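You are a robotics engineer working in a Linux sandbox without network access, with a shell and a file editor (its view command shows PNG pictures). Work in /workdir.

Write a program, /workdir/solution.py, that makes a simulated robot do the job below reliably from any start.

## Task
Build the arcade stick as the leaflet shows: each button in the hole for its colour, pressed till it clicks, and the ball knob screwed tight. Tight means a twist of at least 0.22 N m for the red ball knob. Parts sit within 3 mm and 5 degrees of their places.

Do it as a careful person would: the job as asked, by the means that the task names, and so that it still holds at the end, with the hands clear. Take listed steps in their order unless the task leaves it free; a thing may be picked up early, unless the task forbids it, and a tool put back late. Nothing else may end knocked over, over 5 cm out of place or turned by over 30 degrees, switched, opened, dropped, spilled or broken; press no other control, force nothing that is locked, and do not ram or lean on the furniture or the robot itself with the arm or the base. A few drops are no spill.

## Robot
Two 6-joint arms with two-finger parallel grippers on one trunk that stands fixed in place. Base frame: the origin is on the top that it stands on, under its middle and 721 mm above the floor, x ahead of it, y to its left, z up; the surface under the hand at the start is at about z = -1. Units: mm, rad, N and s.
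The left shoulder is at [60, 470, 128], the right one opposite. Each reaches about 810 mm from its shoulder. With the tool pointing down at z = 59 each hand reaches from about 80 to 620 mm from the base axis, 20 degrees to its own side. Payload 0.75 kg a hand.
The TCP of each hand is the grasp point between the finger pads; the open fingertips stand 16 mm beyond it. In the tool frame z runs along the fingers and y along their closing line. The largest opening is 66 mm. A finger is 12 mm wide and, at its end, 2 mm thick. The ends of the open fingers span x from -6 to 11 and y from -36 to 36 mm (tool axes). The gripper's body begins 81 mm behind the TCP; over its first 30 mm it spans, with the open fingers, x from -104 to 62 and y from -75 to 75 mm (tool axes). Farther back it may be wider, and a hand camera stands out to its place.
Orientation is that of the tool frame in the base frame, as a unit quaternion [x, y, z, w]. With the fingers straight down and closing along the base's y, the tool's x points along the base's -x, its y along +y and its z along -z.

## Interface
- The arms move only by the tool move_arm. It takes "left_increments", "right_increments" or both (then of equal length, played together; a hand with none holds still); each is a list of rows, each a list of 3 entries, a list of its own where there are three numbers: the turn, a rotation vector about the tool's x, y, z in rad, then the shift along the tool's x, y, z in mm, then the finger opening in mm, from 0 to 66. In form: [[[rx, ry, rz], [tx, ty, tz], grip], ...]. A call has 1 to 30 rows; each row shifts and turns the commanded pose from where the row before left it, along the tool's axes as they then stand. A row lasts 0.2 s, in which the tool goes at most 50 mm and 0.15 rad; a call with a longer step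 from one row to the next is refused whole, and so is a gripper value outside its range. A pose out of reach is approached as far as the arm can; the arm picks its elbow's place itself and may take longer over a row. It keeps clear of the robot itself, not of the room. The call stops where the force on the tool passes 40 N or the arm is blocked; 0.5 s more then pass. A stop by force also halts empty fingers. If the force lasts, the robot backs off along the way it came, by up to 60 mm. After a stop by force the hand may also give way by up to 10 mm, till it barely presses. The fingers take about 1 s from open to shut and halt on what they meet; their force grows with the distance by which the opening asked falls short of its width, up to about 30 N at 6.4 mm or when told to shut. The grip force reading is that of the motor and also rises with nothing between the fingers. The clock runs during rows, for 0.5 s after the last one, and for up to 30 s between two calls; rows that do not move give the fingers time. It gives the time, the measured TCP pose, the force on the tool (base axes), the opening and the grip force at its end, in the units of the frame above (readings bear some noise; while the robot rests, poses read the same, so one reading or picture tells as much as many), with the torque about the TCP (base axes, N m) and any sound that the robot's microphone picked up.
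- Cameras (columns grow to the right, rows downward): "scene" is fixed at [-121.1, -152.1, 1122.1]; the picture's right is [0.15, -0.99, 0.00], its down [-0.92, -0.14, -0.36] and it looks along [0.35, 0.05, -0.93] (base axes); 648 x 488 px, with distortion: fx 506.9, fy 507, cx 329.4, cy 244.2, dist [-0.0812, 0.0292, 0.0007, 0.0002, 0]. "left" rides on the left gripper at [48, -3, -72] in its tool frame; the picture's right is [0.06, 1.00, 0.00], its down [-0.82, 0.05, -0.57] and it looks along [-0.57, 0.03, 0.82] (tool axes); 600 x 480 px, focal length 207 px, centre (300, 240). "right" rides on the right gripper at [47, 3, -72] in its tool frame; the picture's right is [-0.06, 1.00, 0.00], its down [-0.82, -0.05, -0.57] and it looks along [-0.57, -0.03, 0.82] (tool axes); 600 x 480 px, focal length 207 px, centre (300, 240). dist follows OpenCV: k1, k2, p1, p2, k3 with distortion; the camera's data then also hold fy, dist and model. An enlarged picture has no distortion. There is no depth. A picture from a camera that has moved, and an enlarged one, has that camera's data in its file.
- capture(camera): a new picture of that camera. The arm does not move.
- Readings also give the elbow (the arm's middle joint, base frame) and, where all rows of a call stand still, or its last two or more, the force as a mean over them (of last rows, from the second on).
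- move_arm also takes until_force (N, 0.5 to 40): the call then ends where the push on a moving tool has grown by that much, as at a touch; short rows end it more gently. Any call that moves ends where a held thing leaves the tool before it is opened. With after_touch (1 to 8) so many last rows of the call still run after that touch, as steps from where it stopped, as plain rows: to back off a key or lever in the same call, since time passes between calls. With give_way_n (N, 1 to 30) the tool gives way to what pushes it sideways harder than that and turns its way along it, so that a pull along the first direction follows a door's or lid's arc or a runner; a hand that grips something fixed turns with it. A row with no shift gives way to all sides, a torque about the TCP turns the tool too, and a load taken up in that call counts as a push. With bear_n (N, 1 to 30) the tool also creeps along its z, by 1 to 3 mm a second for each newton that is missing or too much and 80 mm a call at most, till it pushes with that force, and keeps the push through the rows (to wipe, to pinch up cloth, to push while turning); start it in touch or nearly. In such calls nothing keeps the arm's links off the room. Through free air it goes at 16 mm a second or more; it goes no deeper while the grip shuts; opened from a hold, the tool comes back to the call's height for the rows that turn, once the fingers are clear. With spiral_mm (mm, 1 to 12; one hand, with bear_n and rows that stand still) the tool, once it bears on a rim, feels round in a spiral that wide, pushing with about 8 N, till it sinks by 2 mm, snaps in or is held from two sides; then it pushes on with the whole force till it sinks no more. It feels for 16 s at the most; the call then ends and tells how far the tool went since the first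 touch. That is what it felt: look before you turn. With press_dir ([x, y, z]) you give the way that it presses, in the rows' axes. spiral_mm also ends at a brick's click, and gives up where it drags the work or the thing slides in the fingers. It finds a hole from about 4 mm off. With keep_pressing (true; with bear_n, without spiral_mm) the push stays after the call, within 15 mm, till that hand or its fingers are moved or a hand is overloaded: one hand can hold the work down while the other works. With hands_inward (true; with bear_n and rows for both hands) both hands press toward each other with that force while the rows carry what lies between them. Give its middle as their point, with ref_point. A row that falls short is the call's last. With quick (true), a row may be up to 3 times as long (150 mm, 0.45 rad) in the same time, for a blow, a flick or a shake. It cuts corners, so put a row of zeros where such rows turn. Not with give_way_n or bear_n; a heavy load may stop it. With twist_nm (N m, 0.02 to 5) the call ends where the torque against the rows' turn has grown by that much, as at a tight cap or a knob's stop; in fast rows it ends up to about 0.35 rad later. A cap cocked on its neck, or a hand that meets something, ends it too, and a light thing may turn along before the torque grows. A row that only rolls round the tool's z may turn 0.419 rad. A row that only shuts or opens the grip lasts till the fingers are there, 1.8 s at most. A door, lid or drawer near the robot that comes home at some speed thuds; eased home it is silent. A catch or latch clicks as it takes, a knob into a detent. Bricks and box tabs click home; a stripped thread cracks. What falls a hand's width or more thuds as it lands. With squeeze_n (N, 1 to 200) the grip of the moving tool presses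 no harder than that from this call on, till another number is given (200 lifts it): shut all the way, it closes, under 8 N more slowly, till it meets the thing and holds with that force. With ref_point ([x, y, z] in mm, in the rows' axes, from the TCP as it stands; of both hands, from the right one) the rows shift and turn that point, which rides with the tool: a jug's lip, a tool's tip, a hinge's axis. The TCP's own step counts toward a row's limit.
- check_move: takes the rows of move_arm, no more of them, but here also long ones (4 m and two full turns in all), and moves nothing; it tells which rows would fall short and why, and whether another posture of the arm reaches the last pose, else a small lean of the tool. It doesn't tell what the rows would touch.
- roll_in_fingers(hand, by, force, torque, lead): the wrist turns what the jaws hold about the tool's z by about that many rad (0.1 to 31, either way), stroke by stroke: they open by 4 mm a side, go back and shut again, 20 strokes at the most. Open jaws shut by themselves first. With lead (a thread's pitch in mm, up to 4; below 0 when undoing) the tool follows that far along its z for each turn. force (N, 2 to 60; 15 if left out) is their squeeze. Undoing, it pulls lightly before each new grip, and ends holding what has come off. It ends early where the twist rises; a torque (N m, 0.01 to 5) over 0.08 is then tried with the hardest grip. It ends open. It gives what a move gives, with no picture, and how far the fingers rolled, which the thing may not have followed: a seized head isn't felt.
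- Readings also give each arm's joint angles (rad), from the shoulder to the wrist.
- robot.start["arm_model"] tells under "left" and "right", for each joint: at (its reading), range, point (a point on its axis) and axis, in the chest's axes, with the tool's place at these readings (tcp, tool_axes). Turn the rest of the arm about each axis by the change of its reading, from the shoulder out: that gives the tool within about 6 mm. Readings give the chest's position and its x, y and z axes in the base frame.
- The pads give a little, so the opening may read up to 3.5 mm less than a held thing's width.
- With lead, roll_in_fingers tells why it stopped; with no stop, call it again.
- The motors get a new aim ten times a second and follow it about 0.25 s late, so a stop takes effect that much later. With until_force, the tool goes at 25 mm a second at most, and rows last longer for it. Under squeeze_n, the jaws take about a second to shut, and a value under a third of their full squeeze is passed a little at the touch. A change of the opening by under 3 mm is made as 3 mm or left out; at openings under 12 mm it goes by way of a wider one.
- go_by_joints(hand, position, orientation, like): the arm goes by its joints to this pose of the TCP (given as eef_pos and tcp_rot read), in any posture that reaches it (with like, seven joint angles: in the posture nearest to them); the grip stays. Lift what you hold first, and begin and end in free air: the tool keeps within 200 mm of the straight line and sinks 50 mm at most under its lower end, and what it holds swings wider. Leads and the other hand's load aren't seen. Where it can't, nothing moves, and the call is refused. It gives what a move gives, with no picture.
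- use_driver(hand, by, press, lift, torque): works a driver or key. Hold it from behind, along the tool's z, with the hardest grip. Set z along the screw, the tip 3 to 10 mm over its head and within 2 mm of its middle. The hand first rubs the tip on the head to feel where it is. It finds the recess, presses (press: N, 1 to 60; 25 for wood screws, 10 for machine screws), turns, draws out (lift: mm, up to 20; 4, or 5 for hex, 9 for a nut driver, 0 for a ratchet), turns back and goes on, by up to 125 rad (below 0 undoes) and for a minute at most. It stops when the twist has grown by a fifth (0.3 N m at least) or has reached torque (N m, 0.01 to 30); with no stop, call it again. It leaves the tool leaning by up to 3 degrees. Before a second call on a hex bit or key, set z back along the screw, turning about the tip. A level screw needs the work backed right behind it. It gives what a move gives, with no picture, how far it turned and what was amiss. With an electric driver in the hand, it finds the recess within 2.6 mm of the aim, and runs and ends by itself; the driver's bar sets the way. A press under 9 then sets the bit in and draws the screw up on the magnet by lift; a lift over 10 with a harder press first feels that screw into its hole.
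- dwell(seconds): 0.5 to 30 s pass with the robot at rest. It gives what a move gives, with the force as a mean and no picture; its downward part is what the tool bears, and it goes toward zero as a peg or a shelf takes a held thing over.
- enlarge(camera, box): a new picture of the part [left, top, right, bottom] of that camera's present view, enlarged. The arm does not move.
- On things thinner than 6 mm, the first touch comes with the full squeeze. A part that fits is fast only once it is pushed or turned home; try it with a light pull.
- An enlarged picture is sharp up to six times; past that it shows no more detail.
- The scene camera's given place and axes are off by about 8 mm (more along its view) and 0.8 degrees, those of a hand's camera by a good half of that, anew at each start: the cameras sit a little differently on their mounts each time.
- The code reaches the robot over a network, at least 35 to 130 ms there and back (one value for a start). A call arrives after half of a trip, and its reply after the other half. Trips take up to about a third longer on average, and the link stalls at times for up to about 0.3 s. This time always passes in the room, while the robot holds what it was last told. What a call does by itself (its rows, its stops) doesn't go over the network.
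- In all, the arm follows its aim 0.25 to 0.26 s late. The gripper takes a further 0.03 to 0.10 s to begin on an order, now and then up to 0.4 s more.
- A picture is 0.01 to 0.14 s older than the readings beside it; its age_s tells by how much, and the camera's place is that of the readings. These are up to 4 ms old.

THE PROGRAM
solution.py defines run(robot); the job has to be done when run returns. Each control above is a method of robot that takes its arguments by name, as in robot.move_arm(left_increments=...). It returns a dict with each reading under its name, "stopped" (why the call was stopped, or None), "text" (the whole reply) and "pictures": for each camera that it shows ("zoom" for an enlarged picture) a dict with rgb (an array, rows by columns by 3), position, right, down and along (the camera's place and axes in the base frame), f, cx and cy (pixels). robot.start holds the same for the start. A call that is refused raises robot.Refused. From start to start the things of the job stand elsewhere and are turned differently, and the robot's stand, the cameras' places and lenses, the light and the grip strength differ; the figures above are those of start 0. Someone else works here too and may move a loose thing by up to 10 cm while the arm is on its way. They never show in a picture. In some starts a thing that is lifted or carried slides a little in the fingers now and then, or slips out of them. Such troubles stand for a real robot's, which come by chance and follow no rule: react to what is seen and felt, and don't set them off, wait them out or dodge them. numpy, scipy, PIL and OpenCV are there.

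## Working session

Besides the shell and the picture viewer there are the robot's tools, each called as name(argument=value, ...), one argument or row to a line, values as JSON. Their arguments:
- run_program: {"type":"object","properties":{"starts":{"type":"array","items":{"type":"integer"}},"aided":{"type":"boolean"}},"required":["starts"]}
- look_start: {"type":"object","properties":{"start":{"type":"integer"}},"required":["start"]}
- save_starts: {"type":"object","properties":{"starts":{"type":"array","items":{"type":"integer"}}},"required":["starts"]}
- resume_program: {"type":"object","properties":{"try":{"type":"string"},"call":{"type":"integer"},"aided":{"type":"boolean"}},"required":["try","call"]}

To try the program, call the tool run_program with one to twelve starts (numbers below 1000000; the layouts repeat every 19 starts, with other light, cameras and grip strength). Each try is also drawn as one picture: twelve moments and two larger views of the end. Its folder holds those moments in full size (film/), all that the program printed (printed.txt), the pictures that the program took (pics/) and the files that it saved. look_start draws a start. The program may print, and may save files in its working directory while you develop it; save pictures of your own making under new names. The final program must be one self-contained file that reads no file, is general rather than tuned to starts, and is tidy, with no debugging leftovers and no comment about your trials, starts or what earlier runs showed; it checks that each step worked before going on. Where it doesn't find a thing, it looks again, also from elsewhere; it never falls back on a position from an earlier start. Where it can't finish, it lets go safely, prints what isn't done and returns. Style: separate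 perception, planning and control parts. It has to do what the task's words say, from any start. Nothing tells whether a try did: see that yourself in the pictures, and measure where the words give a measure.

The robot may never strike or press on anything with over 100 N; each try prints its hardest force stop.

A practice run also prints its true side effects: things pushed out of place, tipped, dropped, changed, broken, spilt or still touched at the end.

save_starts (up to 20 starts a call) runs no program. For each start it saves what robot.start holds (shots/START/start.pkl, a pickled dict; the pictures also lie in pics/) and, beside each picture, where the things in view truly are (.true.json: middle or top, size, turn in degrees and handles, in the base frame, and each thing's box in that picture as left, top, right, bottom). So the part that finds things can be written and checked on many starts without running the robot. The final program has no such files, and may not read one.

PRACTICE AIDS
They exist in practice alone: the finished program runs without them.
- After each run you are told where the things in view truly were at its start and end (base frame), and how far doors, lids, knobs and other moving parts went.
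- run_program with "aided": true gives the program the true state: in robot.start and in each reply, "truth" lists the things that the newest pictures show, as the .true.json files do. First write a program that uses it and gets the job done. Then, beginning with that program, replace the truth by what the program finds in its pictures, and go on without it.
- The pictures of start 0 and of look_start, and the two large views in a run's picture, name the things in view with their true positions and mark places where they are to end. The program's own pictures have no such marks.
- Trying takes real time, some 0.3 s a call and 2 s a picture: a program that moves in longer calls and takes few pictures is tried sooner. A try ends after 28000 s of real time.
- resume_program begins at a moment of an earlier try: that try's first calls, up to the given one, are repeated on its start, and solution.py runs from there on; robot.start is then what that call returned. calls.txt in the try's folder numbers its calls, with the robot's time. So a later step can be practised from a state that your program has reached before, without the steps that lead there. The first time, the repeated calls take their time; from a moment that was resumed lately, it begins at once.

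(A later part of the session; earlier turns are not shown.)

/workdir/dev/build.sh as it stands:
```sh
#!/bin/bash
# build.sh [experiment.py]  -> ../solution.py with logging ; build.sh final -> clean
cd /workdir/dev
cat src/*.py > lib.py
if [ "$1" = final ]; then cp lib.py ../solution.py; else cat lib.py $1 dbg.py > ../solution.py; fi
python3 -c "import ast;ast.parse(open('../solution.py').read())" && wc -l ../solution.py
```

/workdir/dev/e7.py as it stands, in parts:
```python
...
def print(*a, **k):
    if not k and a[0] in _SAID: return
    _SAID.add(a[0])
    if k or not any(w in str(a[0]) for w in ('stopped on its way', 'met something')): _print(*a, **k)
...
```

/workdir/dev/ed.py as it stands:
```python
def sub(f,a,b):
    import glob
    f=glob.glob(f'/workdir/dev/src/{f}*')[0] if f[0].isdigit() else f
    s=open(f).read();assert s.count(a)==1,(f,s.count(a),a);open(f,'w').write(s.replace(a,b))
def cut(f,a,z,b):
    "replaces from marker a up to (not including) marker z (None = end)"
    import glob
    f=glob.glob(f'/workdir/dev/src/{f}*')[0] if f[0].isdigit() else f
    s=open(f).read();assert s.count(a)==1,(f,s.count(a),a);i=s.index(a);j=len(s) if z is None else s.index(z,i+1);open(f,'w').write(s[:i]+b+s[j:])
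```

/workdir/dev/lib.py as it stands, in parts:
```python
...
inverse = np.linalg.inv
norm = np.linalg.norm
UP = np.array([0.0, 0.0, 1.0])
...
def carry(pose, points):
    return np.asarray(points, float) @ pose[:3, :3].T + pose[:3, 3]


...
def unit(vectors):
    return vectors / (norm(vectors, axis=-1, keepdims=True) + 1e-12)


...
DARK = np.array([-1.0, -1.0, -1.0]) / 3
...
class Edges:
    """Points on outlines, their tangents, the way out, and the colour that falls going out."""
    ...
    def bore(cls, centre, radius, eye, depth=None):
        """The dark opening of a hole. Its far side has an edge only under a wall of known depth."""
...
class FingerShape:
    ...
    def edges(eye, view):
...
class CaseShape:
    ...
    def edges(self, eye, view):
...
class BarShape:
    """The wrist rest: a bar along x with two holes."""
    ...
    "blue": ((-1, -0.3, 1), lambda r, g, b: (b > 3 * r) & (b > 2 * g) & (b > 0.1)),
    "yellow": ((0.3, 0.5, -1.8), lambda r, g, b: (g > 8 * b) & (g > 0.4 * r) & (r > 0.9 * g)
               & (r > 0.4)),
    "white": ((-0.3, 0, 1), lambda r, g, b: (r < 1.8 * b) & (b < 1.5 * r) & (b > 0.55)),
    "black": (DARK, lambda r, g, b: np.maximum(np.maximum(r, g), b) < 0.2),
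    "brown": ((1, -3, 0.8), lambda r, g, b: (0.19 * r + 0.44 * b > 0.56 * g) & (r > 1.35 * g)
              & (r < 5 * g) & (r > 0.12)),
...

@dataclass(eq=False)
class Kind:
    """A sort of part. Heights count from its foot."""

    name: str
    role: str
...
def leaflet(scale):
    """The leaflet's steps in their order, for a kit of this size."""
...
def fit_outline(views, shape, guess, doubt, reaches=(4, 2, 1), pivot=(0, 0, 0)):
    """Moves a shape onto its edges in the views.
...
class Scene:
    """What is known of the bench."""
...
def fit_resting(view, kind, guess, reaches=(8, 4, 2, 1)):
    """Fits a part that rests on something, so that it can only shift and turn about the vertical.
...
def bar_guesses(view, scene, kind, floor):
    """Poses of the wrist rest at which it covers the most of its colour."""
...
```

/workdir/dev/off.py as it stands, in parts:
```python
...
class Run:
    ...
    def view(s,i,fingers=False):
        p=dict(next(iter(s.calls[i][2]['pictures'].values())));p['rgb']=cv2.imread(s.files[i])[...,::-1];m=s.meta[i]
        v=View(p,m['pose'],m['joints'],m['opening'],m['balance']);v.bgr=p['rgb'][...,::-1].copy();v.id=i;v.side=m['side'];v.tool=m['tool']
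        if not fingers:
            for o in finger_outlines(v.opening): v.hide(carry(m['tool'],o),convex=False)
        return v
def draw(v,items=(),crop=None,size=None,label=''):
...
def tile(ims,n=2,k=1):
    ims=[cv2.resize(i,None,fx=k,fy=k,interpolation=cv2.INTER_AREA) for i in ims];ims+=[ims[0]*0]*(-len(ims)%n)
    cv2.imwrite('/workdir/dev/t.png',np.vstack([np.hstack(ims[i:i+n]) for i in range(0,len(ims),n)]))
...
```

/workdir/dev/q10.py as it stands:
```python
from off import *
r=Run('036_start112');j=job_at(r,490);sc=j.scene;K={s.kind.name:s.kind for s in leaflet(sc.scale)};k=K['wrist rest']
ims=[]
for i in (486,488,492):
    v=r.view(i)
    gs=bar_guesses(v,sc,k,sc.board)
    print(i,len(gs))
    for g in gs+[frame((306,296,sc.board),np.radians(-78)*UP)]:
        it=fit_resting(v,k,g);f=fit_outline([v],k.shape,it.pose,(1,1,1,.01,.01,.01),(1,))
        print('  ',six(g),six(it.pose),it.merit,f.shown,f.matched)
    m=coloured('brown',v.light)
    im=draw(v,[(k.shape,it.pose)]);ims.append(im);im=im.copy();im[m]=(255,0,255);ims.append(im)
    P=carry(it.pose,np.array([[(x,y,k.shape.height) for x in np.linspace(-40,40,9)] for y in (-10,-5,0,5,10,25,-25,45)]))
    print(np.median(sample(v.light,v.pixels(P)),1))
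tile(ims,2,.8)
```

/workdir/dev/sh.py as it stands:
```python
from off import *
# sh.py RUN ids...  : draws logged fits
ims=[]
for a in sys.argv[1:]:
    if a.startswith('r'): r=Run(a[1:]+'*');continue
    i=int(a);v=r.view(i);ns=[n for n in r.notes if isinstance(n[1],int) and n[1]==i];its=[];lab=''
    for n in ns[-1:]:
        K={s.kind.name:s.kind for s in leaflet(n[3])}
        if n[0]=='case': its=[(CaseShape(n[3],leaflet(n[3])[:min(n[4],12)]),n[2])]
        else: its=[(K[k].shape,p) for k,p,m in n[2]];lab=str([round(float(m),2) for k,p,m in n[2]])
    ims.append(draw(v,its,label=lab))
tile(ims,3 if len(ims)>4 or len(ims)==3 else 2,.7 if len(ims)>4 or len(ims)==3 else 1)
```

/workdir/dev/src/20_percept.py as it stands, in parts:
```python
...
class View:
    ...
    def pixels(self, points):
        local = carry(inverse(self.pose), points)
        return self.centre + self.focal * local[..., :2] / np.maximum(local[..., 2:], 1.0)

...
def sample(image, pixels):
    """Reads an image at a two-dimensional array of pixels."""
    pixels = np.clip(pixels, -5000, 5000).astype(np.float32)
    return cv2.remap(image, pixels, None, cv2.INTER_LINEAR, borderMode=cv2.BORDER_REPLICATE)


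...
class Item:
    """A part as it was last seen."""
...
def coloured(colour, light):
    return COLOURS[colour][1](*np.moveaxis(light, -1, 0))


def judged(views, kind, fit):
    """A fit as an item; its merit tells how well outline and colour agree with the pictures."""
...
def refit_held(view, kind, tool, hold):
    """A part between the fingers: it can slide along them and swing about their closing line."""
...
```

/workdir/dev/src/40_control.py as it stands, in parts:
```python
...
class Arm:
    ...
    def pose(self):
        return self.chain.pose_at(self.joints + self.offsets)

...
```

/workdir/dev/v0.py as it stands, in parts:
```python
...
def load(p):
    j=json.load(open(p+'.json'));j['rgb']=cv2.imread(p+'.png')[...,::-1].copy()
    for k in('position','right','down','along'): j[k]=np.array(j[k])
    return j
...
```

View /workdir/dev/t.png

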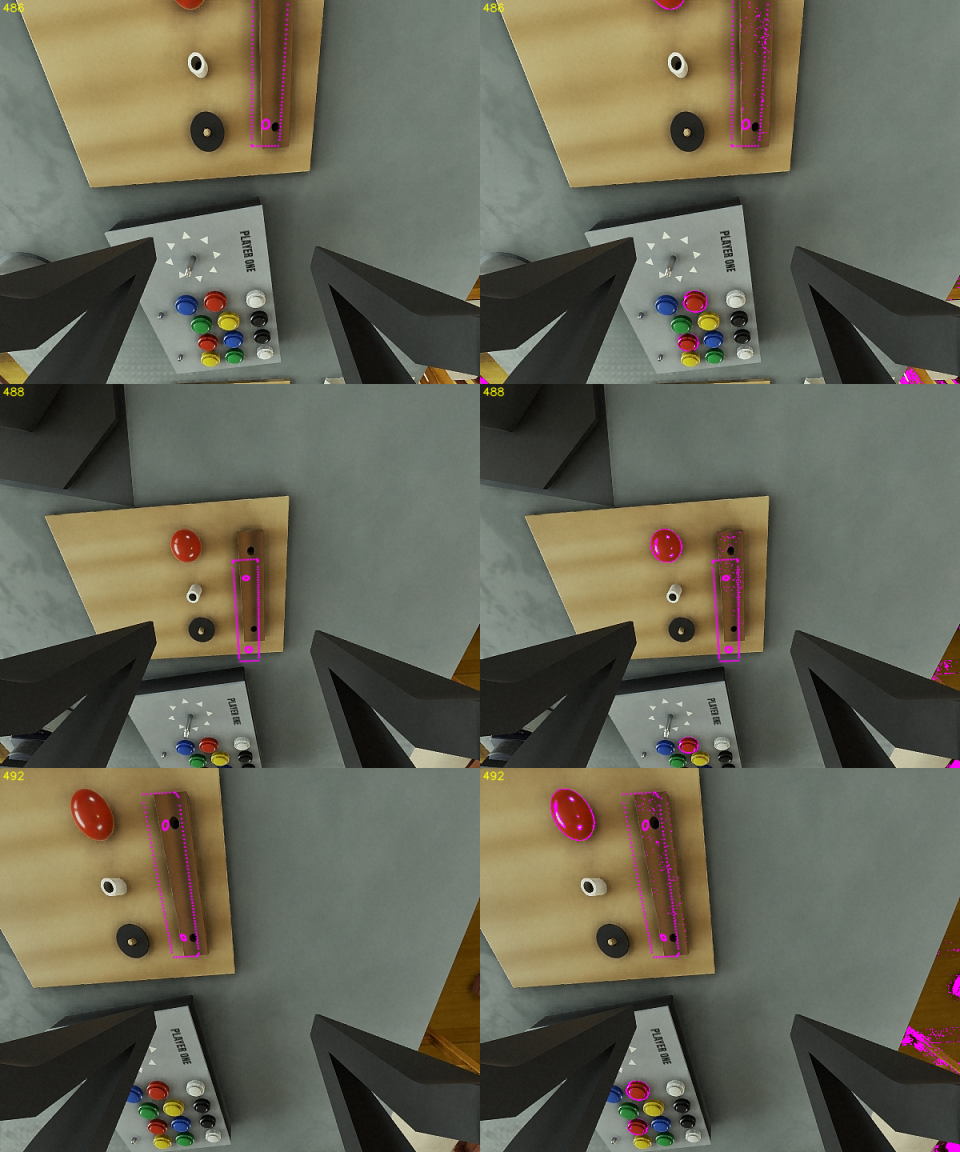

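```bash
cd /workdir/dev && ls /workdir/shots | tr '\n' ' '; ls /workdir/runs | grep -E '^0(2[0-9]|3)' | tr '\n' ' '; cat q8.py; cat > q11.py <<'E'
from off import *
rows={}
for d in sorted(glob.glob('/workdir/runs/0[23]*')):
    name=os.path.basename(d);s=int(name.split('start')[1].split('_')[0])
    try: r=Run(name)
    except Exception as e: continue
    for n in r.notes:
        if n[0]=='parts' and n[1] in r.files and n[1] in r.meta:
            for k,p,m in n[2]:
                if k=='wrist rest' and s not in rows:
                    v=r.view(n[1]);h=16*n[3]
                    px=v.pixels(carry(p,np.array([[(x,y,h) for x in np.linspace(-40,40,19)] for y in np.linspace(-11,11,9)])))
                    if sample(v.clear,px).mean()<.9: continue
                    c=np.median(sample(v.light,px).reshape(-1,3),0)
                    px=v.pixels(carry(p,np.array([[(x,y,0) for x in np.linspace(-40,40,19)] for y in (-30,30)])))
                    b=np.median(sample(v.light,px).reshape(-1,3),0)
                    rows[s]=(c,b,m,name)
for s,(c,b,m,name) in sorted(rows.items()): print(name,c,'r/g %.2f b/g %.2f'%(c[0]/c[1],c[2]/c[1]),b,'r/g %.2f b/g %.2f'%(b[0]/b[1],b[2]/b[1]),'m %.2f'%m)
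E
python3 q11.py
```

```text
0 1 10 11 12 13 14 15 16 17 18 2 3 4 5 6 7 8 9 020_start20 020_start5 021_start20 022_start10 022_start11 022_start2 022_start4 022_start6 022_start9 023_start4 023_start6 024_start4 024_start6 025_start19 025_start22 025_start24 025_start25 025_start26 025_start27 025_start30 025_start31 025_start32 025_start33 025_start34 025_start35 026_start19 027_start19 027_start21 027_start28 027_start30 028_start19 028_start25 028_start29 028_start30 028_start36 028_start37 028_start38 028_start41 029_start0 029_start1 029_start13 029_start15 029_start16 029_start17 029_start23 029_start27 029_start32 029_start35 029_start5 029_start8 030_start2 030_start3 030_start4 030_start6 030_start7 030_start9 031_start10 031_start11 031_start12 031_start14 031_start18 031_start19 032_start10 032_start11 032_start12 032_start14 032_start18 032_start19 033_start10 033_start11 033_start12 033_start14 033_start18 033_start19 034_start100 034_start101 034_start102 034_start103 034_start104 034_start105 034_start106 034_start107 034_start108 034_start109 034_start110 034_start111 035_start10 035_start11 035_start12 035_start14 035_start18 035_start19 036_start100 036_start112 036_start113 036_start114 036_start115 036_start116 036_start117 036_start118 036_start119 036_start122 036_start124 036_start128 from off import *
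import old_lib,time
for d in sorted(glob.glob('../runs/029_*')+glob.glob('../runs/034_*')):
    r=Run(os.path.basename(d));o=[]
    for n in r.notes:
        if n[0]=='parts' and r.meta[n[1]]['side']=='left' and n[5]<13 or n[0]=='loose' and n[2][0][0]=='wrist rest':
            k=leaflet(n[3])[12].kind;sc=Scene(n[4],n[3]);v=r.view(n[1]);t=[t for t in r.calls[n[1]][2].get('truth',[]) if t['name']=='wrist rest']
            if not t: continue
            s=''
            for L in(old_lib,lib):
                f=max(L.find_standing(v,sc,k),key=lambda i:i.merit,default=None) if n[0]=='parts' else L.refit_loose(v,sc,Item(k,n[5]))
                s+=f'{f.merit:.2f}@{f.middle[1]-t[0]["centre"][1]:.0f}>' if f else '->'
            o.append(n[0][0]+' '+s[:-1])
    print(d[8:],*o,sep=' | ')
029_start0 [0.38 0.15 0.05] r/g 2.56 b/g 0.33 [0.97 0.65 0.2 ] r/g 1.49 b/g 0.32 m 0.81
029_start1 [0.54 0.21 0.08] r/g 2.55 b/g 0.36 [1.54 0.85 0.24] r/g 1.80 b/g 0.28 m 0.70
022_start2 [0.51 0.17 0.05] r/g 3.01 b/g 0.32 [1.41 0.68 0.2 ] r/g 2.07 b/g 0.29 m 0.73
030_start3 [0.53 0.21 0.07] r/g 2.54 b/g 0.34 [1.13 0.69 0.29] r/g 1.62 b/g 0.41 m 0.63
022_start4 [0.44 0.13 0.08] r/g 3.27 b/g 0.58 [0.86 0.4  0.2 ] r/g 2.15 b/g 0.51 m 0.90
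020_start5 [0.32 0.11 0.03] r/g 3.03 b/g 0.27 [0.93 0.49 0.15] r/g 1.89 b/g 0.30 m 0.61
022_start6 [0.67 0.24 0.06] r/g 2.81 b/g 0.25 [1.33 0.77 0.17] r/g 1.73 b/g 0.22 m 0.91
030_start7 [0.38 0.13 0.07] r/g 2.96 b/g 0.58 [0.85 0.47 0.21] r/g 1.83 b/g 0.44 m 0.69
029_start8 [0.4  0.12 0.04] r/g 3.39 b/g 0.35 [0.88 0.41 0.15] r/g 2.13 b/g 0.37 m 0.80
022_start9 [0.51 0.12 0.06] r/g 4.15 b/g 0.50 [1.43 0.6  0.18] r/g 2.40 b/g 0.31 m 0.62
022_start10 [0.37 0.12 0.04] r/g 3.14 b/g 0.36 [0.96 0.47 0.18] r/g 2.04 b/g 0.37 m 0.91
022_start11 [0.5  0.2  0.09] r/g 2.54 b/g 0.48 [1.05 0.68 0.31] r/g 1.55 b/g 0.45 m 0.83
031_start12 [0.6  0.27 0.1 ] r/g 2.24 b/g 0.37 [1.27 0.86 0.24] r/g 1.47 b/g 0.28 m 0.68
029_start13 [0.49 0.16 0.03] r/g 2.96 b/g 0.19 [0.99 0.52 0.15] r/g 1.90 b/g 0.30 m 0.81
031_start14 [0.42 0.17 0.04] r/g 2.52 b/g 0.23 [0.82 0.48 0.14] r/g 1.70 b/g 0.30 m 0.61
029_start15 [0.51 0.23 0.09] r/g 2.25 b/g 0.41 [1.42 0.98 0.36] r/g 1.44 b/g 0.36 m 0.74
029_start16 [0.47 0.15 0.05] r/g 3.21 b/g 0.31 [0.88 0.48 0.14] r/g 1.84 b/g 0.29 m 0.67
029_start17 [0.5  0.17 0.06] r/g 2.88 b/g 0.33 [0.94 0.61 0.18] r/g 1.56 b/g 0.29 m 0.63
031_start18 [0.49 0.15 0.08] r/g 3.30 b/g 0.57 [1.04 0.47 0.17] r/g 2.24 b/g 0.37 m 0.73
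025_start19 [0.38 0.14 0.03] r/g 2.76 b/g 0.25 [1.09 0.6  0.18] r/g 1.81 b/g 0.29 m 0.73
020_start20 [0.49 0.15 0.1 ] r/g 3.35 b/g 0.65 [1.42 0.61 0.3 ] r/g 2.35 b/g 0.50 m 0.85
027_start21 [0.27 0.13 0.06] r/g 2.14 b/g 0.50 [0.87 0.64 0.24] r/g 1.36 b/g 0.38 m 0.66
025_start22 [0.37 0.15 0.06] r/g 2.56 b/g 0.41 [0.83 0.6  0.24] r/g 1.38 b/g 0.40 m 0.66
025_start24 [0.4  0.11 0.05] r/g 3.53 b/g 0.48 [0.98 0.45 0.16] r/g 2.19 b/g 0.36 m 0.77
025_start25 [0.56 0.22 0.05] r/g 2.52 b/g 0.24 [1.21 0.77 0.22] r/g 1.58 b/g 0.29 m 0.84
025_start26 [0.4  0.14 0.05] r/g 2.87 b/g 0.38 [1.24 0.64 0.23] r/g 1.95 b/g 0.36 m 0.84
025_start27 [0.47 0.18 0.06] r/g 2.59 b/g 0.35 [1.05 0.71 0.19] r/g 1.49 b/g 0.26 m 0.70
027_start28 [0.51 0.19 0.07] r/g 2.64 b/g 0.35 [0.96 0.57 0.15] r/g 1.67 b/g 0.27 m 0.85
028_start29 [0.53 0.19 0.08] r/g 2.80 b/g 0.44 [1.13 0.68 0.23] r/g 1.65 b/g 0.33 m 0.92
025_start30 [0.5  0.18 0.05] r/g 2.83 b/g 0.26 [1.13 0.65 0.15] r/g 1.74 b/g 0.24 m 0.60
025_start31 [0.44 0.18 0.06] r/g 2.40 b/g 0.31 [1.12 0.66 0.27] r/g 1.71 b/g 0.41 m 0.89
025_start32 [0.54 0.17 0.06] r/g 3.27 b/g 0.36 [1.54 0.74 0.28] r/g 2.07 b/g 0.38 m 0.81
025_start33 [0.4  0.12 0.07] r/g 3.27 b/g 0.56 [0.94 0.4  0.15] r/g 2.36 b/g 0.39 m 0.62
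025_start34 [0.52 0.16 0.07] r/g 3.18 b/g 0.42 [1.4  0.74 0.24] r/g 1.87 b/g 0.32 m 0.61
025_start35 [0.4  0.12 0.04] r/g 3.38 b/g 0.30 [0.97 0.56 0.16] r/g 1.74 b/g 0.29 m 0.75
028_start36 [0.5  0.18 0.09] r/g 2.79 b/g 0.49 [1.14 0.67 0.28] r/g 1.69 b/g 0.41 m 0.87
028_start37 [0.37 0.16 0.07] r/g 2.35 b/g 0.44 [0.92 0.6  0.2 ] r/g 1.53 b/g 0.34 m 0.61
028_start38 [0.37 0.13 0.03] r/g 2.95 b/g 0.26 [1.07 0.53 0.17] r/g 2.02 b/g 0.33 m 0.84
028_start41 [0.49 0.13 0.07] r/g 3.85 b/g 0.56 [1.25 0.51 0.21] r/g 2.46 b/g 0.41 m 0.72
034_start100 [0.43 0.17 0.06] r/g 2.50 b/g 0.35 [1.12 0.62 0.23] r/g 1.79 b/g 0.37 m 0.61
034_start101 [0.84 0.2  0.08] r/g 4.26 b/g 0.40 [2.04 0.89 0.33] r/g 2.28 b/g 0.37 m 0.95
034_start102 [0.4  0.09 0.04] r/g 4.30 b/g 0.38 [0.99 0.36 0.09] r/g 2.72 b/g 0.24 m 0.87
034_start103 [0.47 0.17 0.08] r/g 2.71 b/g 0.49 [1.09 0.72 0.27] r/g 1.52 b/g 0.37 m 0.81
034_start104 [0.9 0.3 0.1] r/g 3.03 b/g 0.34 [1.68 0.9  0.35] r/g 1.87 b/g 0.39 m 0.65
034_start105 [0.55 0.21 0.09] r/g 2.64 b/g 0.43 [1.04 0.7  0.23] r/g 1.49 b/g 0.33 m 0.62
034_start106 [0.45 0.21 0.08] r/g 2.11 b/g 0.38 [0.91 0.63 0.21] r/g 1.45 b/g 0.34 m 0.60
034_start107 [0.35 0.12 0.04] r/g 2.83 b/g 0.32 [0.89 0.48 0.15] r/g 1.85 b/g 0.31 m 0.91
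034_start108 [0.46 0.18 0.05] r/g 2.57 b/g 0.28 [0.96 0.55 0.22] r/g 1.74 b/g 0.39 m 0.68
034_start109 [0.36 0.13 0.02] r/g 2.69 b/g 0.18 [0.8  0.42 0.08] r/g 1.90 b/g 0.20 m 0.87
034_start110 [0.89 0.3  0.08] r/g 2.92 b/g 0.25 [1.62 1.08 0.29] r/g 1.51 b/g 0.27 m 0.68
034_start111 [0.4  0.14 0.06] r/g 2.89 b/g 0.42 [0.92 0.58 0.19] r/g 1.60 b/g 0.33 m 0.68
036_start113 [0.38 0.12 0.05] r/g 3.18 b/g 0.39 [1.03 0.51 0.19] r/g 2.01 b/g 0.38 m 0.67
036_start114 [0.3  0.1  0.05] r/g 3.02 b/g 0.49 [0.85 0.42 0.2 ] r/g 2.02 b/g 0.46 m 0.81
036_start115 [0.31 0.12 0.03] r/g 2.52 b/g 0.27 [0.99 0.62 0.17] r/g 1.60 b/g 0.28 m 0.80
036_start116 [0.41 0.11 0.03] r/g 3.81 b/g 0.30 [1.32 0.6  0.19] r/g 2.19 b/g 0.32 m 0.79
036_start117 [0.56 0.21 0.06] r/g 2.63 b/g 0.29 [0.87 0.61 0.23] r/g 1.43 b/g 0.38 m 0.67
036_start118 [0.41 0.13 0.04] r/g 3.21 b/g 0.35 [0.87 0.45 0.16] r/g 1.94 b/g 0.35 m 0.90
036_start119 [0.37 0.13 0.05] r/g 2.97 b/g 0.39 [0.85 0.43 0.19] r/g 2.00 b/g 0.45 m 0.69
036_start122 [0.51 0.15 0.04] r/g 3.37 b/g 0.28 [1.32 0.63 0.18] r/g 2.09 b/g 0.29 m 0.75
036_start124 [0.37 0.11 0.05] r/g 3.30 b/g 0.46 [0.92 0.52 0.19] r/g 1.75 b/g 0.35 m 0.93
036_start128 [0.36 0.13 0.04] r/g 2.78 b/g 0.34 [0.9  0.48 0.19] r/g 1.90 b/g 0.39 m 0.89
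```

```bash
cd /workdir/dev && cat > q12.py <<'E'
from off import *
# collects inside pixels per (start, colour, note type)
data={};done={}
for d in sorted(glob.glob('/workdir/runs/0[23]*'))[::-1]:
    name=os.path.basename(d);s=int(name.split('start')[1].split('_')[0])
    try: r=Run(name)
    except Exception as e: continue
    cnt={}
    for n in r.notes:
        if n[0] in('parts','loose','held','fitted') and n[1] in r.files and n[1] in r.meta:
            K={st.kind.name:st.kind for st in leaflet(n[3])};v=None
            for k,p,m in n[2]:
                kind=K[k];key=(s,kind.colour,kind.role,n[0])
                if done.setdefault(key,name)!=name or m<.55 or len(data.get(key,[]))>=2: continue
                if v is None: v=r.view(n[1])
                it=Item(kind,p)
                if unit(v.pose[:3,3]-it.middle)[2]<.7 and n[0]=='parts': continue
                o=kind.shape.edges(carry(inverse(p),v.pose[:3,3]),v).points
                if not len(o): continue
                px=v.pixels(it.middle+np.array([.45,.65,.85])[:,None,None]*(carry(p,o)-it.middle));ok=sample(v.clear,px)>0
                if ok.mean()<(.9 if n[0]=='parts' else .3): continue
                data.setdefault(key,[]).append(sample(v.light,px)[ok])
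pickle.dump(data,open('inside.pkl','wb'))
E
python3 q12.py; cat > q13.py <<'E'
from off import *
data=pickle.load(open('inside.pkl','rb'))
for grp in sorted({k[1:] for k in data}):
    rows=[(float(coloured(grp[0],c).mean()),k[0],np.median(c,0)) for k,cs in data.items() if k[1:]==grp for c in cs]
    rows.sort(key=lambda r:r[0]);M=np.array([r[2] for r in rows])+1e-3
    q=lambda x:'%.2f-%.2f-%.2f'%tuple(np.quantile(x,(0.01,.5,.99)))
    print(*grp,len(rows),'worst',[(round(a,2),s) for a,s,_ in rows[:3]],'med %.2f'%rows[len(rows)//2][0],'r/g',q(M[:,0]/M[:,1]),'b/g',q(M[:,2]/M[:,1]),'max',q(M.max(1)))
E
python3 q13.py
```

```text
black button fitted 12 worst [(0.86, 2), (0.86, 20), (0.86, 20)] med 0.89 r/g 0.95-1.13-1.41 b/g 0.62-0.84-1.03 max 0.03-0.04-0.05
black button held 126 worst [(0.72, 101), (0.79, 3), (0.8, 6)] med 0.92 r/g 0.86-1.20-1.82 b/g 0.50-0.82-1.22 max 0.01-0.02-0.06
black button loose 126 worst [(0.78, 28), (0.79, 101), (0.8, 12)] med 0.88 r/g 0.93-1.24-1.68 b/g 0.54-0.80-1.18 max 0.02-0.04-0.07
black button parts 126 worst [(0.66, 117), (0.78, 110), (0.78, 10)] med 0.91 r/g 0.94-1.36-2.09 b/g 0.46-0.70-0.95 max 0.03-0.05-0.11
black washer fitted 58 worst [(0.84, 128), (0.84, 14), (0.84, 110)] med 0.85 r/g 0.91-1.16-1.59 b/g 0.62-0.85-1.12 max 0.03-0.05-0.08
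black washer held 116 worst [(1.0, 128), (1.0, 128), (1.0, 124)] med 1.00 r/g 0.90-1.18-1.70 b/g 0.61-0.84-1.15 max 0.02-0.03-0.07
black washer loose 66 worst [(0.07, 19), (1.0, 128), (1.0, 124)] med 1.00 r/g 0.91-1.13-1.59 b/g 0.60-0.83-1.14 max 0.03-0.05-0.16
black washer parts 123 worst [(0.77, 117), (0.81, 2), (0.84, 16)] med 1.00 r/g 0.89-1.21-1.68 b/g 0.54-0.79-1.09 max 0.03-0.05-0.10
blue button fitted 6 worst [(0.93, 2), (0.94, 2), (0.98, 31)] med 0.98 r/g 0.16-0.20-0.27 b/g 4.44-4.67-6.06 max 0.83-1.06-1.40
blue button held 125 worst [(0.83, 117), (0.84, 11), (0.84, 11)] med 0.91 r/g 0.11-0.21-0.40 b/g 4.11-6.07-10.39 max 0.36-0.62-1.12
blue button loose 126 worst [(0.86, 23), (0.87, 11), (0.88, 27)] med 0.94 r/g 0.14-0.23-0.41 b/g 3.45-5.12-7.88 max 0.68-1.03-1.71
blue button parts 126 worst [(0.58, 6), (0.88, 2), (0.89, 106)] med 0.97 r/g 0.17-0.29-0.49 b/g 2.75-4.68-6.90 max 0.65-1.18-2.07
brown rest fitted 58 worst [(0.57, 27), (0.8, 106), (0.88, 115)] med 0.99 r/g 2.06-2.82-4.10 b/g 0.20-0.39-0.59 max 0.28-0.42-0.72
brown rest held 116 worst [(0.51, 106), (0.52, 14), (0.55, 106)] med 0.91 r/g 2.04-2.68-4.25 b/g 0.22-0.42-0.70 max 0.18-0.28-0.53
brown rest loose 66 worst [(0.8, 14), (0.82, 106), (0.85, 101)] med 0.99 r/g 2.05-2.89-4.34 b/g 0.21-0.38-0.61 max 0.26-0.40-1.28
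brown rest parts 96 worst [(0.7, 106), (0.75, 14), (0.76, 14)] med 0.99 r/g 2.14-2.82-4.14 b/g 0.18-0.37-0.65 max 0.30-0.44-0.86
green button fitted 6 worst [(0.93, 22), (0.93, 27), (0.94, 27)] med 0.94 r/g 0.09-0.10-0.14 b/g 0.07-0.13-0.18 max 0.49-0.61-0.81
green button held 125 worst [(0.74, 108), (0.76, 11), (0.77, 102)] med 0.87 r/g 0.05-0.10-0.16 b/g 0.04-0.10-0.20 max 0.18-0.30-0.50
green button loose 125 worst [(0.83, 33), (0.85, 11), (0.86, 114)] med 0.94 r/g 0.06-0.11-0.19 b/g 0.06-0.12-0.22 max 0.33-0.61-1.16
green button parts 125 worst [(0.73, 106), (0.77, 6), (0.82, 0)] med 0.97 r/g 0.09-0.15-0.26 b/g 0.06-0.14-0.23 max 0.38-0.72-1.34
red ball fitted 112 worst [(0.85, 27), (0.86, 14), (0.87, 11)] med 0.93 r/g 15.26-32.08-85.16 b/g 0.04-0.56-2.22 max 0.72-1.31-2.32
red ball held 118 worst [(0.83, 11), (0.83, 106), (0.84, 108)] med 0.90 r/g 16.36-31.99-73.64 b/g 0.04-0.62-2.21 max 0.66-1.06-2.72
red ball loose 69 worst [(0.84, 117), (0.86, 14), (0.88, 21)] med 0.94 r/g 15.27-27.65-55.94 b/g 0.04-0.51-1.88 max 0.96-1.52-3.22
red ball parts 84 worst [(0.77, 117), (0.82, 111), (0.83, 106)] med 0.89 r/g 11.49-24.85-49.69 b/g 0.06-0.51-1.98 max 0.91-1.67-2.67
red button fitted 5 worst [(0.91, 11), (0.94, 37), (0.95, 37)] med 0.95 r/g 15.07-16.57-55.02 b/g 0.60-0.64-1.04 max 0.76-1.19-2.24
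red button held 125 worst [(0.81, 11), (0.84, 117), (0.86, 38)] med 0.92 r/g 15.95-35.43-84.58 b/g 0.09-0.80-2.40 max 0.49-0.81-1.83
red button loose 125 worst [(0.89, 27), (0.9, 117), (0.9, 115)] med 0.95 r/g 14.07-28.33-57.99 b/g 0.06-0.80-2.37 max 0.80-1.38-2.97
red button parts 125 worst [(0.78, 19), (0.86, 27), (0.9, 107)] med 0.97 r/g 12.14-23.14-45.31 b/g 0.09-0.78-2.08 max 0.83-1.50-2.89
white button fitted 10 worst [(0.95, 30), (0.95, 34), (0.96, 34)] med 0.97 r/g 0.96-1.07-1.27 b/g 0.74-0.91-0.99 max 1.72-2.25-2.55
white button held 125 worst [(0.42, 35), (0.48, 35), (0.49, 13)] med 0.81 r/g 0.85-1.04-1.36 b/g 0.65-0.89-1.20 max 0.67-1.30-2.15
white button loose 125 worst [(0.83, 113), (0.87, 113), (0.9, 25)] med 0.98 r/g 0.84-1.04-1.38 b/g 0.65-0.94-1.23 max 1.31-2.04-3.52
white button parts 126 worst [(0.62, 116), (0.68, 113), (0.75, 2)] med 0.95 r/g 0.85-1.05-1.38 b/g 0.64-0.91-1.20 max 1.22-2.02-3.84
white sleeve fitted 57 worst [(0.73, 107), (0.76, 117), (0.78, 19)] med 0.93 r/g 0.82-1.01-1.30 b/g 0.72-1.00-1.30 max 1.29-2.22-3.28
white sleeve held 115 worst [(0.6, 13), (0.63, 117), (0.64, 122)] med 0.84 r/g 0.80-1.04-1.38 b/g 0.69-0.97-1.30 max 1.30-2.32-4.00
white sleeve loose 66 worst [(0.42, 11), (0.45, 14), (0.55, 113)] med 0.84 r/g 0.86-1.10-4.68 b/g 0.66-0.91-1.19 max 0.88-1.90-4.04
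white sleeve parts 120 worst [(0.24, 113), (0.42, 19), (0.43, 122)] med 0.72 r/g 0.85-1.14-1.55 b/g 0.63-0.85-1.13 max 0.63-1.63-3.69
yellow button fitted 3 worst [(0.85, 9), (0.86, 26), (0.86, 26)] med 0.86 r/g 1.49-1.50-2.04 b/g 0.02-0.04-0.04 max 2.06-2.13-2.35
yellow button held 125 worst [(0.38, 41), (0.42, 102), (0.44, 9)] med 0.83 r/g 1.27-1.84-2.52 b/g 0.00-0.02-0.06 max 0.74-1.27-2.36
yellow button loose 124 worst [(0.7, 2), (0.74, 33), (0.76, 27)] med 0.91 r/g 1.03-1.57-2.17 b/g 0.00-0.02-0.06 max 1.19-2.01-3.63
yellow button parts 126 worst [(0.49, 106), (0.54, 2), (0.63, 106)] med 0.91 r/g 0.99-1.47-2.22 b/g 0.00-0.03-0.08 max 1.39-2.26-4.73
```

```bash
cd /workdir/dev && cp lib.py old_lib.py && python3 - <<'E'
from ed import *
cut('10','    "yellow": ((0.3','    "black": (DARK','''    "yellow": ((0.3, 0.5, -1.8), lambda r, g, b: (g > 8 * b) & (g > 0.28 * r) & (r > 0.7 * g)
               & (r > 0.35)),
    "white": ((-0.3, 0, 1), lambda r, g, b: (r < 2.3 * b) & (b < 2 * r) & (b > 0.45)),
''')
cut('10','    "brown": ((1, -3','}\n\n\n@dataclass(eq=False)\nclass Kind','''    "brown": ((1, -3, 0.8), lambda r, g, b: (r > 1.55 * g) & (r < 7 * g) & (r > 2 * b) & (r > 0.1)),
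''')
E
./build.sh; grep -n -A12 '^COLOURS' lib.py; python3 q10.py | grep -v '^ *\[\[\?[0-9]\.'; cat > q14.py <<'E'
from off import *
ims=[]
for name in ['034_start106','034_start105','034_start100','029_start17','036_start112','036_start117']:
    r=Run(name)
    n=[n for n in r.notes if n[0]=='parts'][1]
    k=leaflet(n[3])[12].kind;sc=Scene(n[4],n[3]);v=r.view(n[1])
    it=max((fit_resting(v,k,g) for g in bar_guesses(v,sc,k,sc.board)),key=lambda i:i.merit)
    f=fit_outline([v],k.shape,it.pose,(1,1,1,.01,.01,.01),(1,))
    ims.append(draw(v,[(k.shape,it.pose)],(it.middle,85),500,'%.2f %d/%d'%(it.merit,f.matched,f.shown)))
tile(ims,3)
E
python3 q14.py
```

```text
2218 ../solution.py
360:COLOURS = {
361-    "red": ((0.5, -1.5, 0), lambda r, g, b: (r > 5 * g) & (r > 4 * b) & (r > 0.15)),
362-    "green": ((-1, 1, -0.5), lambda r, g, b: (g > 2 * r) & (g > 2 * b) & (g > 0.08)),
363-    "blue": ((-1, -0.3, 1), lambda r, g, b: (b > 3 * r) & (b > 2 * g) & (b > 0.1)),
364-    "yellow": ((0.3, 0.5, -1.8), lambda r, g, b: (g > 8 * b) & (g > 0.28 * r) & (r > 0.7 * g)
365-               & (r > 0.35)),
366-    "white": ((-0.3, 0, 1), lambda r, g, b: (r < 2.3 * b) & (b < 2 * r) & (b > 0.45)),
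367-    "black": (DARK, lambda r, g, b: np.maximum(np.maximum(r, g), b) < 0.2),
368-    "brown": ((1, -3, 0.8), lambda r, g, b: (r > 1.55 * g) & (r < 7 * g) & (r > 2 * b) & (r > 0.1)),
369-}
370-
371-
372-@dataclass(eq=False)
486 3
   [322.   284.     6.88   0.     0.     1.78] [318.19 293.6    6.43  -0.    -0.     1.76] 0.6545454545454545 109 73
   [324.   270.     6.88   0.     0.     1.68] [318.18 293.6    6.44  -0.    -0.     1.76] 0.6636363636363637 109 74
   [326.   274.     6.88   0.     0.     1.88] [318.26 293.58   6.39  -0.    -0.     1.77] 0.6818181818181818 109 75
   [306.   296.     6.88   0.     0.    -1.36] [309.39 294.48   6.9    0.     0.    -1.42] 0.3090909090909091 110 34
488 3
   [318.   294.     6.88   0.     0.     1.78] [316.76 293.73   5.96   0.    -0.     1.77] 0.8058823529411765 170 138
   [320.   294.     6.88   0.     0.     1.68] [316.77 293.77   6.03   0.    -0.     1.77] 0.7941176470588235 170 134
   [318.   294.     6.88   0.     0.     1.88] [316.76 293.72   5.94   0.    -0.     1.77] 0.8058823529411765 170 138
   [306.   296.     6.88   0.     0.    -1.36] [305.77 310.61   6.9   -0.    -0.    -1.31] 0.2727272727272727 154 39
492 3
   [318.   294.     6.88   0.     0.     1.78] [317.16 293.7    5.41   0.     0.     1.77] 0.675 160 108
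   [320.   294.     6.88   0.     0.     1.68] [317.17 293.7    5.42   0.     0.     1.77] 0.675 160 108
   [320.   296.     6.88   0.     0.     1.88] [317.17 293.7    5.43   0.     0.     1.77] 0.66875 160 107
   [306.   296.     6.88   0.     0.    -1.36] [309.86 291.56   7.31  -0.     0.    -1.26] 0.3333333333333333 156 51
```

View /workdir/dev/t.png

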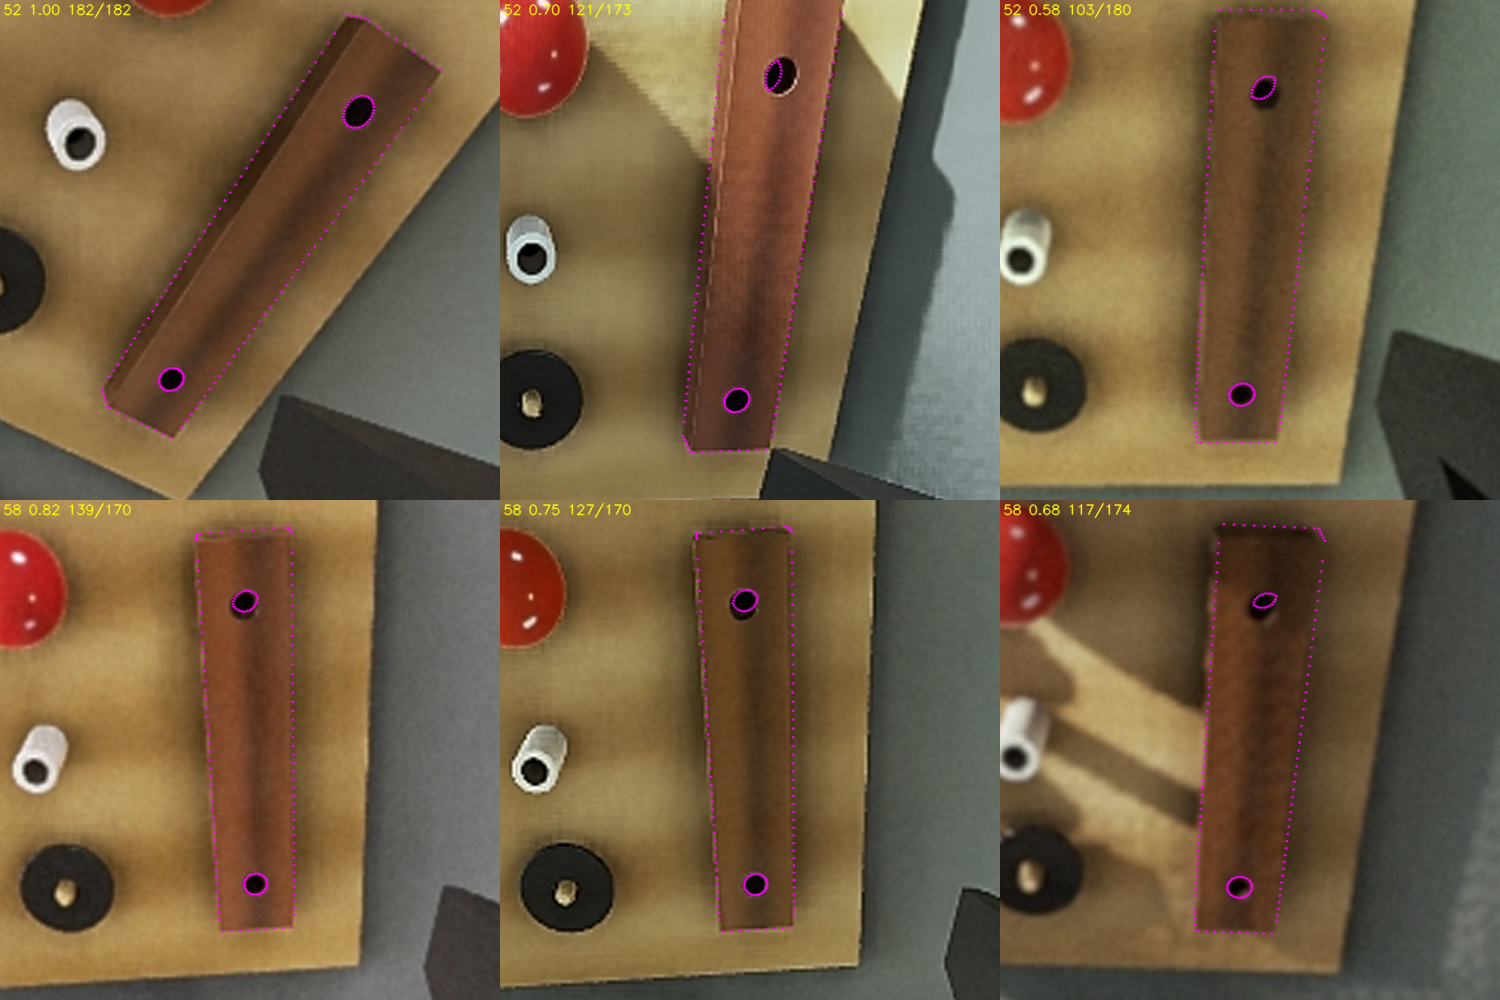

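```bash
cd /workdir/dev && cat > q15.py <<'E'
from off import *
V=[];done={}
for d in sorted(glob.glob('/workdir/runs/0[23]*'))[::-1]:
    name=os.path.basename(d);s=int(name.split('start')[1].split('_')[0])
    if name[:3] not in('025','027','028','029','034','036','022'): continue
    try: r=Run(name)
    except Exception as e: continue
    for n in r.notes:
        if n[0] in('parts','loose','held','fitted') and n[1] in r.files and n[1] in r.meta and r.meta[n[1]]['side']=='left':
            for k,p,m in n[2]:
                if k!='wrist rest' or done.setdefault((s,n[0]),name)!=name: continue
                v=r.view(n[1])
                if n[0]=='parts' and sample(v.clear,v.pixels(carry(p,np.array([[(x,0,8) for x in range(-70,71,10)]])))).mean()<.7: continue
                V.append((name,n[1],n[0],p,n[3],n[4]))
pickle.dump(V,open('bars.pkl','wb'));print(len(V))
E
python3 q15.py; cat > q16.py <<'E'
from off import *
V=pickle.load(open('bars.pkl','rb'));R={};W=[]
for name,i,t,p,s,c in V:
    r=R.get(name) or R.setdefault(name,Run(name));v=r.view(i);del v.bgr;v.light=v.light.astype(np.float16);W.append((v,t,p,s,name,i))
h0=BarShape._hole
def h1(self,centre,eye,held): return h0(self,centre,eye,held) if held else Edges.bore(centre,self.bore,eye,0)
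for hn,h,tint in [('gap',h0,(1,-3,.8)),('mouth',h1,(1,-3,.8)),('mouth',h1,(1.5,-4,.8)),('mouth',h1,(2,-5,.5)),('mouth',h1,(2,-5,0)),('mouth',h1,(2,-6,1.6)),('mouth',h1,(2,-6,0)),('mouth',h1,(3,-8,1))]:
    BarShape._hole=h;out={}
    for v,t,p,s,name,i in W:
        k=leaflet(s)[12].kind;k.shape.tint=np.array(tint,float);l=v.light;v.light=l.astype(np.float32)
        doubt=(3,1,3,.02,.12,.02) if t=='held' else (15,15,1.5,0,0,.3)
        it=judged([v],k,fit_outline([v],k.shape,p,doubt,(3,2,1)+(.6,)*(t!='parts'),8*UP));v.light=l
        out.setdefault(t,[]).append((it.merit,norm((it.pose-p)[:2,3]),name[9:],i))
    print(hn,tint)
    for t,o in out.items():
        m=np.array([x[0] for x in o]);d=np.array([x[1] for x in o])
        print('   ',t,len(o),'merit',np.quantile(m,(0,.05,.25,.5)),'shift',np.quantile(d,(.5,.9,1)),[x[2:] for x in sorted(o)[:3]])
E
python3 q16.py
```

```text
271
gap (1, -3, 0.8)
    parts 99 merit [0.35 0.62 0.68 0.78] shift [0.09 0.36 1.86] [('104', 58), ('109', 52), ('105', 52)]
    loose 56 merit [0.57 0.82 0.87 0.92] shift [0.03 0.13 0.75] [('105', 516), ('117', 532), ('1', 526)]
    held 111 merit [0.74 0.81 0.88 0.94] shift [0.02 0.05 1.26] [('117', 540), ('24', 435), ('113', 570)]
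    fitted 5 merit [0.75 0.75 0.78 0.82] shift [0.02 0.03 0.03] [('6', 407), ('25', 442), ('106', 492)]
mouth (1, -3, 0.8)
    parts 99 merit [0.33 0.51 0.7  0.81] shift [0.14 0.66 1.92] [('104', 58), ('105', 52), ('109', 52)]
    loose 56 merit [0.57 0.79 0.84 0.87] shift [0.08 0.32 2.95] [('105', 516), ('24', 427), ('28', 288)]
    held 111 merit [0.74 0.81 0.88 0.94] shift [0.02 0.05 1.26] [('117', 540), ('24', 435), ('113', 570)]
    fitted 5 merit [0.71 0.71 0.71 0.77] shift [0.09 0.12 0.13] [('25', 442), ('6', 407), ('106', 492)]
mouth (1.5, -4, 0.8)
    parts 99 merit [0.4  0.53 0.7  0.83] shift [0.15 0.77 2.02] [('104', 58), ('105', 52), ('109', 52)]
    loose 56 merit [0.57 0.79 0.84 0.87] shift [0.08 0.27 2.39] [('105', 516), ('36', 387), ('24', 427)]
    held 111 merit [0.75 0.81 0.89 0.94] shift [0.02 0.05 1.27] [('117', 540), ('24', 435), ('113', 570)]
    fitted 5 merit [0.76 0.76 0.79 0.79] shift [0.1  0.17 0.2 ] [('6', 407), ('25', 442), ('106', 492)]
mouth (2, -5, 0.5)
    parts 99 merit [0.42 0.54 0.71 0.83] shift [0.16 0.79 1.94] [('104', 58), ('105', 52), ('109', 52)]
    loose 56 merit [0.57 0.79 0.83 0.87] shift [0.09 0.26 2.05] [('105', 516), ('13', 506), ('119', 574)]
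    held 111 merit [0.76 0.81 0.89 0.94] shift [0.02 0.05 1.27] [('117', 540), ('113', 570), ('24', 435)]
    fitted 5 merit [0.76 0.76 0.78 0.79] shift [0.12 0.19 0.22] [('6', 407), ('25', 442), ('106', 492)]
mouth (2, -5, 0)
    parts 99 merit [0.4  0.55 0.7  0.82] shift [0.14 0.77 1.96] [('104', 58), ('105', 52), ('109', 52)]
    loose 56 merit [0.57 0.78 0.82 0.86] shift [0.08 0.25 2.08] [('105', 516), ('28', 288), ('100', 586)]
    held 111 merit [0.76 0.81 0.89 0.94] shift [0.02 0.05 1.24] [('117', 540), ('113', 570), ('24', 435)]
    fitted 5 merit [0.75 0.76 0.79 0.8 ] shift [0.09 0.16 0.19] [('6', 407), ('25', 442), ('106', 492)]
mouth (2, -6, 1.6)
    parts 99 merit [0.36 0.53 0.7  0.81] shift [0.14 0.92 1.91] [('104', 58), ('105', 52), ('109', 52)]
    loose 56 merit [0.56 0.79 0.84 0.87] shift [0.08 0.41 2.95] [('105', 516), ('24', 427), ('28', 288)]
    held 111 merit [0.74 0.8  0.88 0.94] shift [0.02 0.05 1.26] [('117', 540), ('24', 435), ('113', 570)]
    fitted 5 merit [0.71 0.71 0.71 0.77] shift [0.09 0.12 0.13] [('25', 442), ('6', 407), ('106', 492)]
mouth (2, -6, 0)
    parts 99 merit [0.3  0.55 0.67 0.77] shift [0.14 0.83 1.72] [('104', 58), ('105', 52), ('109', 52)]
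    loose 56 merit [0.58 0.78 0.82 0.85] shift [0.07 0.29 3.2 ] [('105', 516), ('28', 288), ('100', 586)]
    held 111 merit [0.75 0.8  0.88 0.94] shift [0.02 0.06 1.13] [('24', 435), ('117', 540), ('41', 475)]
    fitted 5 merit [0.69 0.7  0.74 0.78] shift [0.08 0.09 0.09] [('25', 442), ('6', 407), ('106', 492)]
mouth (3, -8, 1)
    parts 99 merit [0.4  0.55 0.7  0.83] shift [0.14 0.78 1.73] [('104', 58), ('105', 52), ('109', 52)]
    loose 56 merit [0.58 0.79 0.84 0.86] shift [0.08 0.25 2.43] [('105', 516), ('28', 288), ('10', 468)]
    held 111 merit [0.76 0.81 0.89 0.94] shift [0.02 0.05 1.23] [('117', 540), ('113', 570), ('24', 435)]
    fitted 5 merit [0.75 0.76 0.78 0.8 ] shift [0.09 0.15 0.18] [('6', 407), ('25', 442), ('106', 492)]
```

```bash
cd /workdir/dev && python3 sh.py r034_start104 58 r034_start105 516 r034_start109 52 r036_start117 532 540 r036_start113 629
```

```text
(no output)
```

View /workdir/dev/t.png

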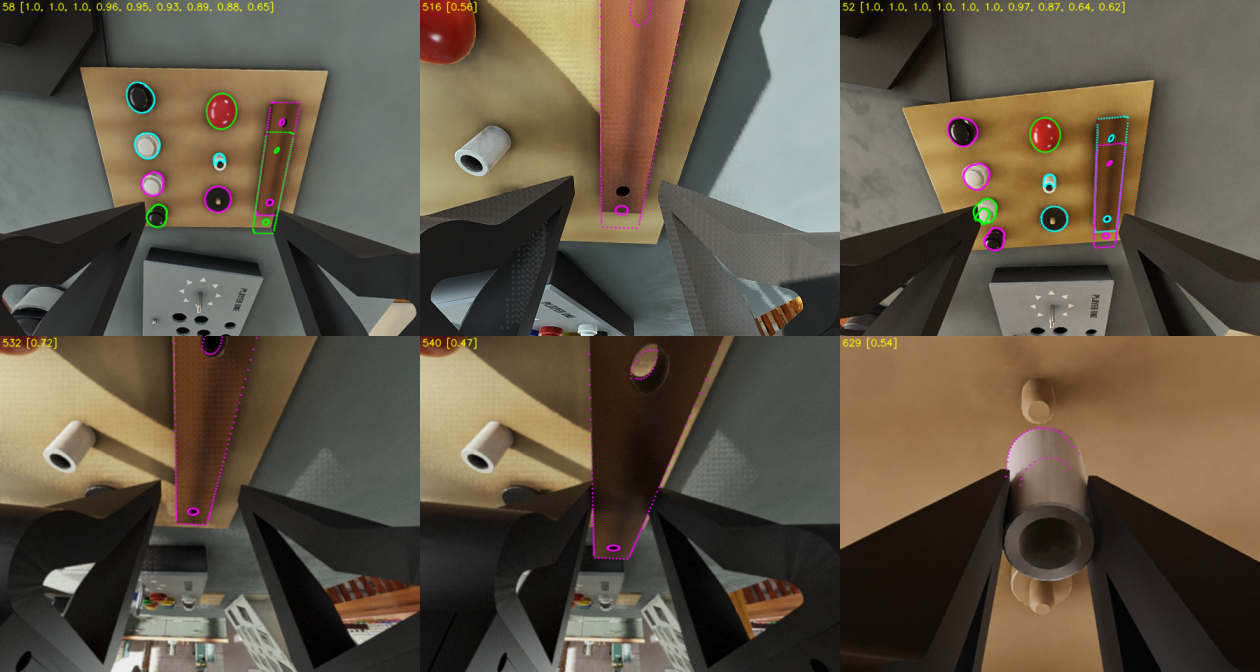

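```bash
cd /workdir/dev && cat > q17.py <<'E'
from off import *
out={}
for d in sorted(glob.glob('../runs/029_*')+glob.glob('../runs/034_*')+glob.glob('../runs/036_*')):
    name=os.path.basename(d);r=Run(name)
    for n in r.notes:
        if n[0]=='held':
            k,p,m=n[2][0];kind={s.kind.name:s.kind for s in leaflet(n[3])}[k]
            if kind.colour in('red','green','blue'): continue
            it=refit_held(r.view(n[1]),kind,n[4],n[5]);dd=norm((it.pose-p)[:3,3])
            out.setdefault(k,[]).append(it.merit)
            if dd>.6 or it.merit<.72: print(name,n[1],k,'%.2f>%.2f moved %.1f from expected %.1f'%(m,it.merit,dd,norm((it.pose-n[4]@n[5])[:3,3])))
for k,o in out.items(): print(k,len(o),np.quantile(o,(0,.05,.25,.5)))
E
python3 q17.py
```

```text
034_start102 64 small white button 0.71>0.71 moved 0.0 from expected 0.2
034_start102 80 small white button 0.68>0.68 moved 0.0 from expected 1.3
034_start102 243 small white button 0.70>0.70 moved 0.0 from expected 0.2
034_start102 260 small white button 0.69>0.69 moved 0.0 from expected 0.6
034_start102 550 large yellow button 0.41>0.67 moved 0.0 from expected 0.5
034_start103 585 wrist rest 0.82>0.90 moved 2.4 from expected 4.1
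036_start113 64 small white button 0.42>0.69 moved 0.0 from expected 2.1
036_start113 234 small white button 0.38>0.55 moved 0.0 from expected 0.3
036_start113 255 small white button 0.61>0.61 moved 0.0 from expected 0.8
036_start113 629 shaft sleeve 0.54>0.67 moved 11.0 from expected 0.4
036_start113 631 shaft sleeve 0.60>0.60 moved 0.0 from expected 0.7
036_start117 221 small white button 0.61>0.61 moved 0.0 from expected 3.5
036_start117 239 small white button 0.64>0.64 moved 0.0 from expected 2.8
036_start117 540 wrist rest 0.47>0.74 moved 0.7 from expected 2.2
small white button 216 [0.55 0.75 0.86 0.93]
small black button 222 [0.77 0.86 0.92 0.95]
large yellow button 144 [0.67 0.84 0.91 0.95]
wrist rest 72 [0.74 0.79 0.87 0.93]
dust washer 70 [0.92 0.96 1.   1.  ]
shaft sleeve 70 [0.6  0.93 0.98 1.  ]
```

```bash
cd /workdir/dev && python3 sh.py r034_start102 80 550 r036_start113 234 255 631 r036_start117 221
```

```text
(no output)
```

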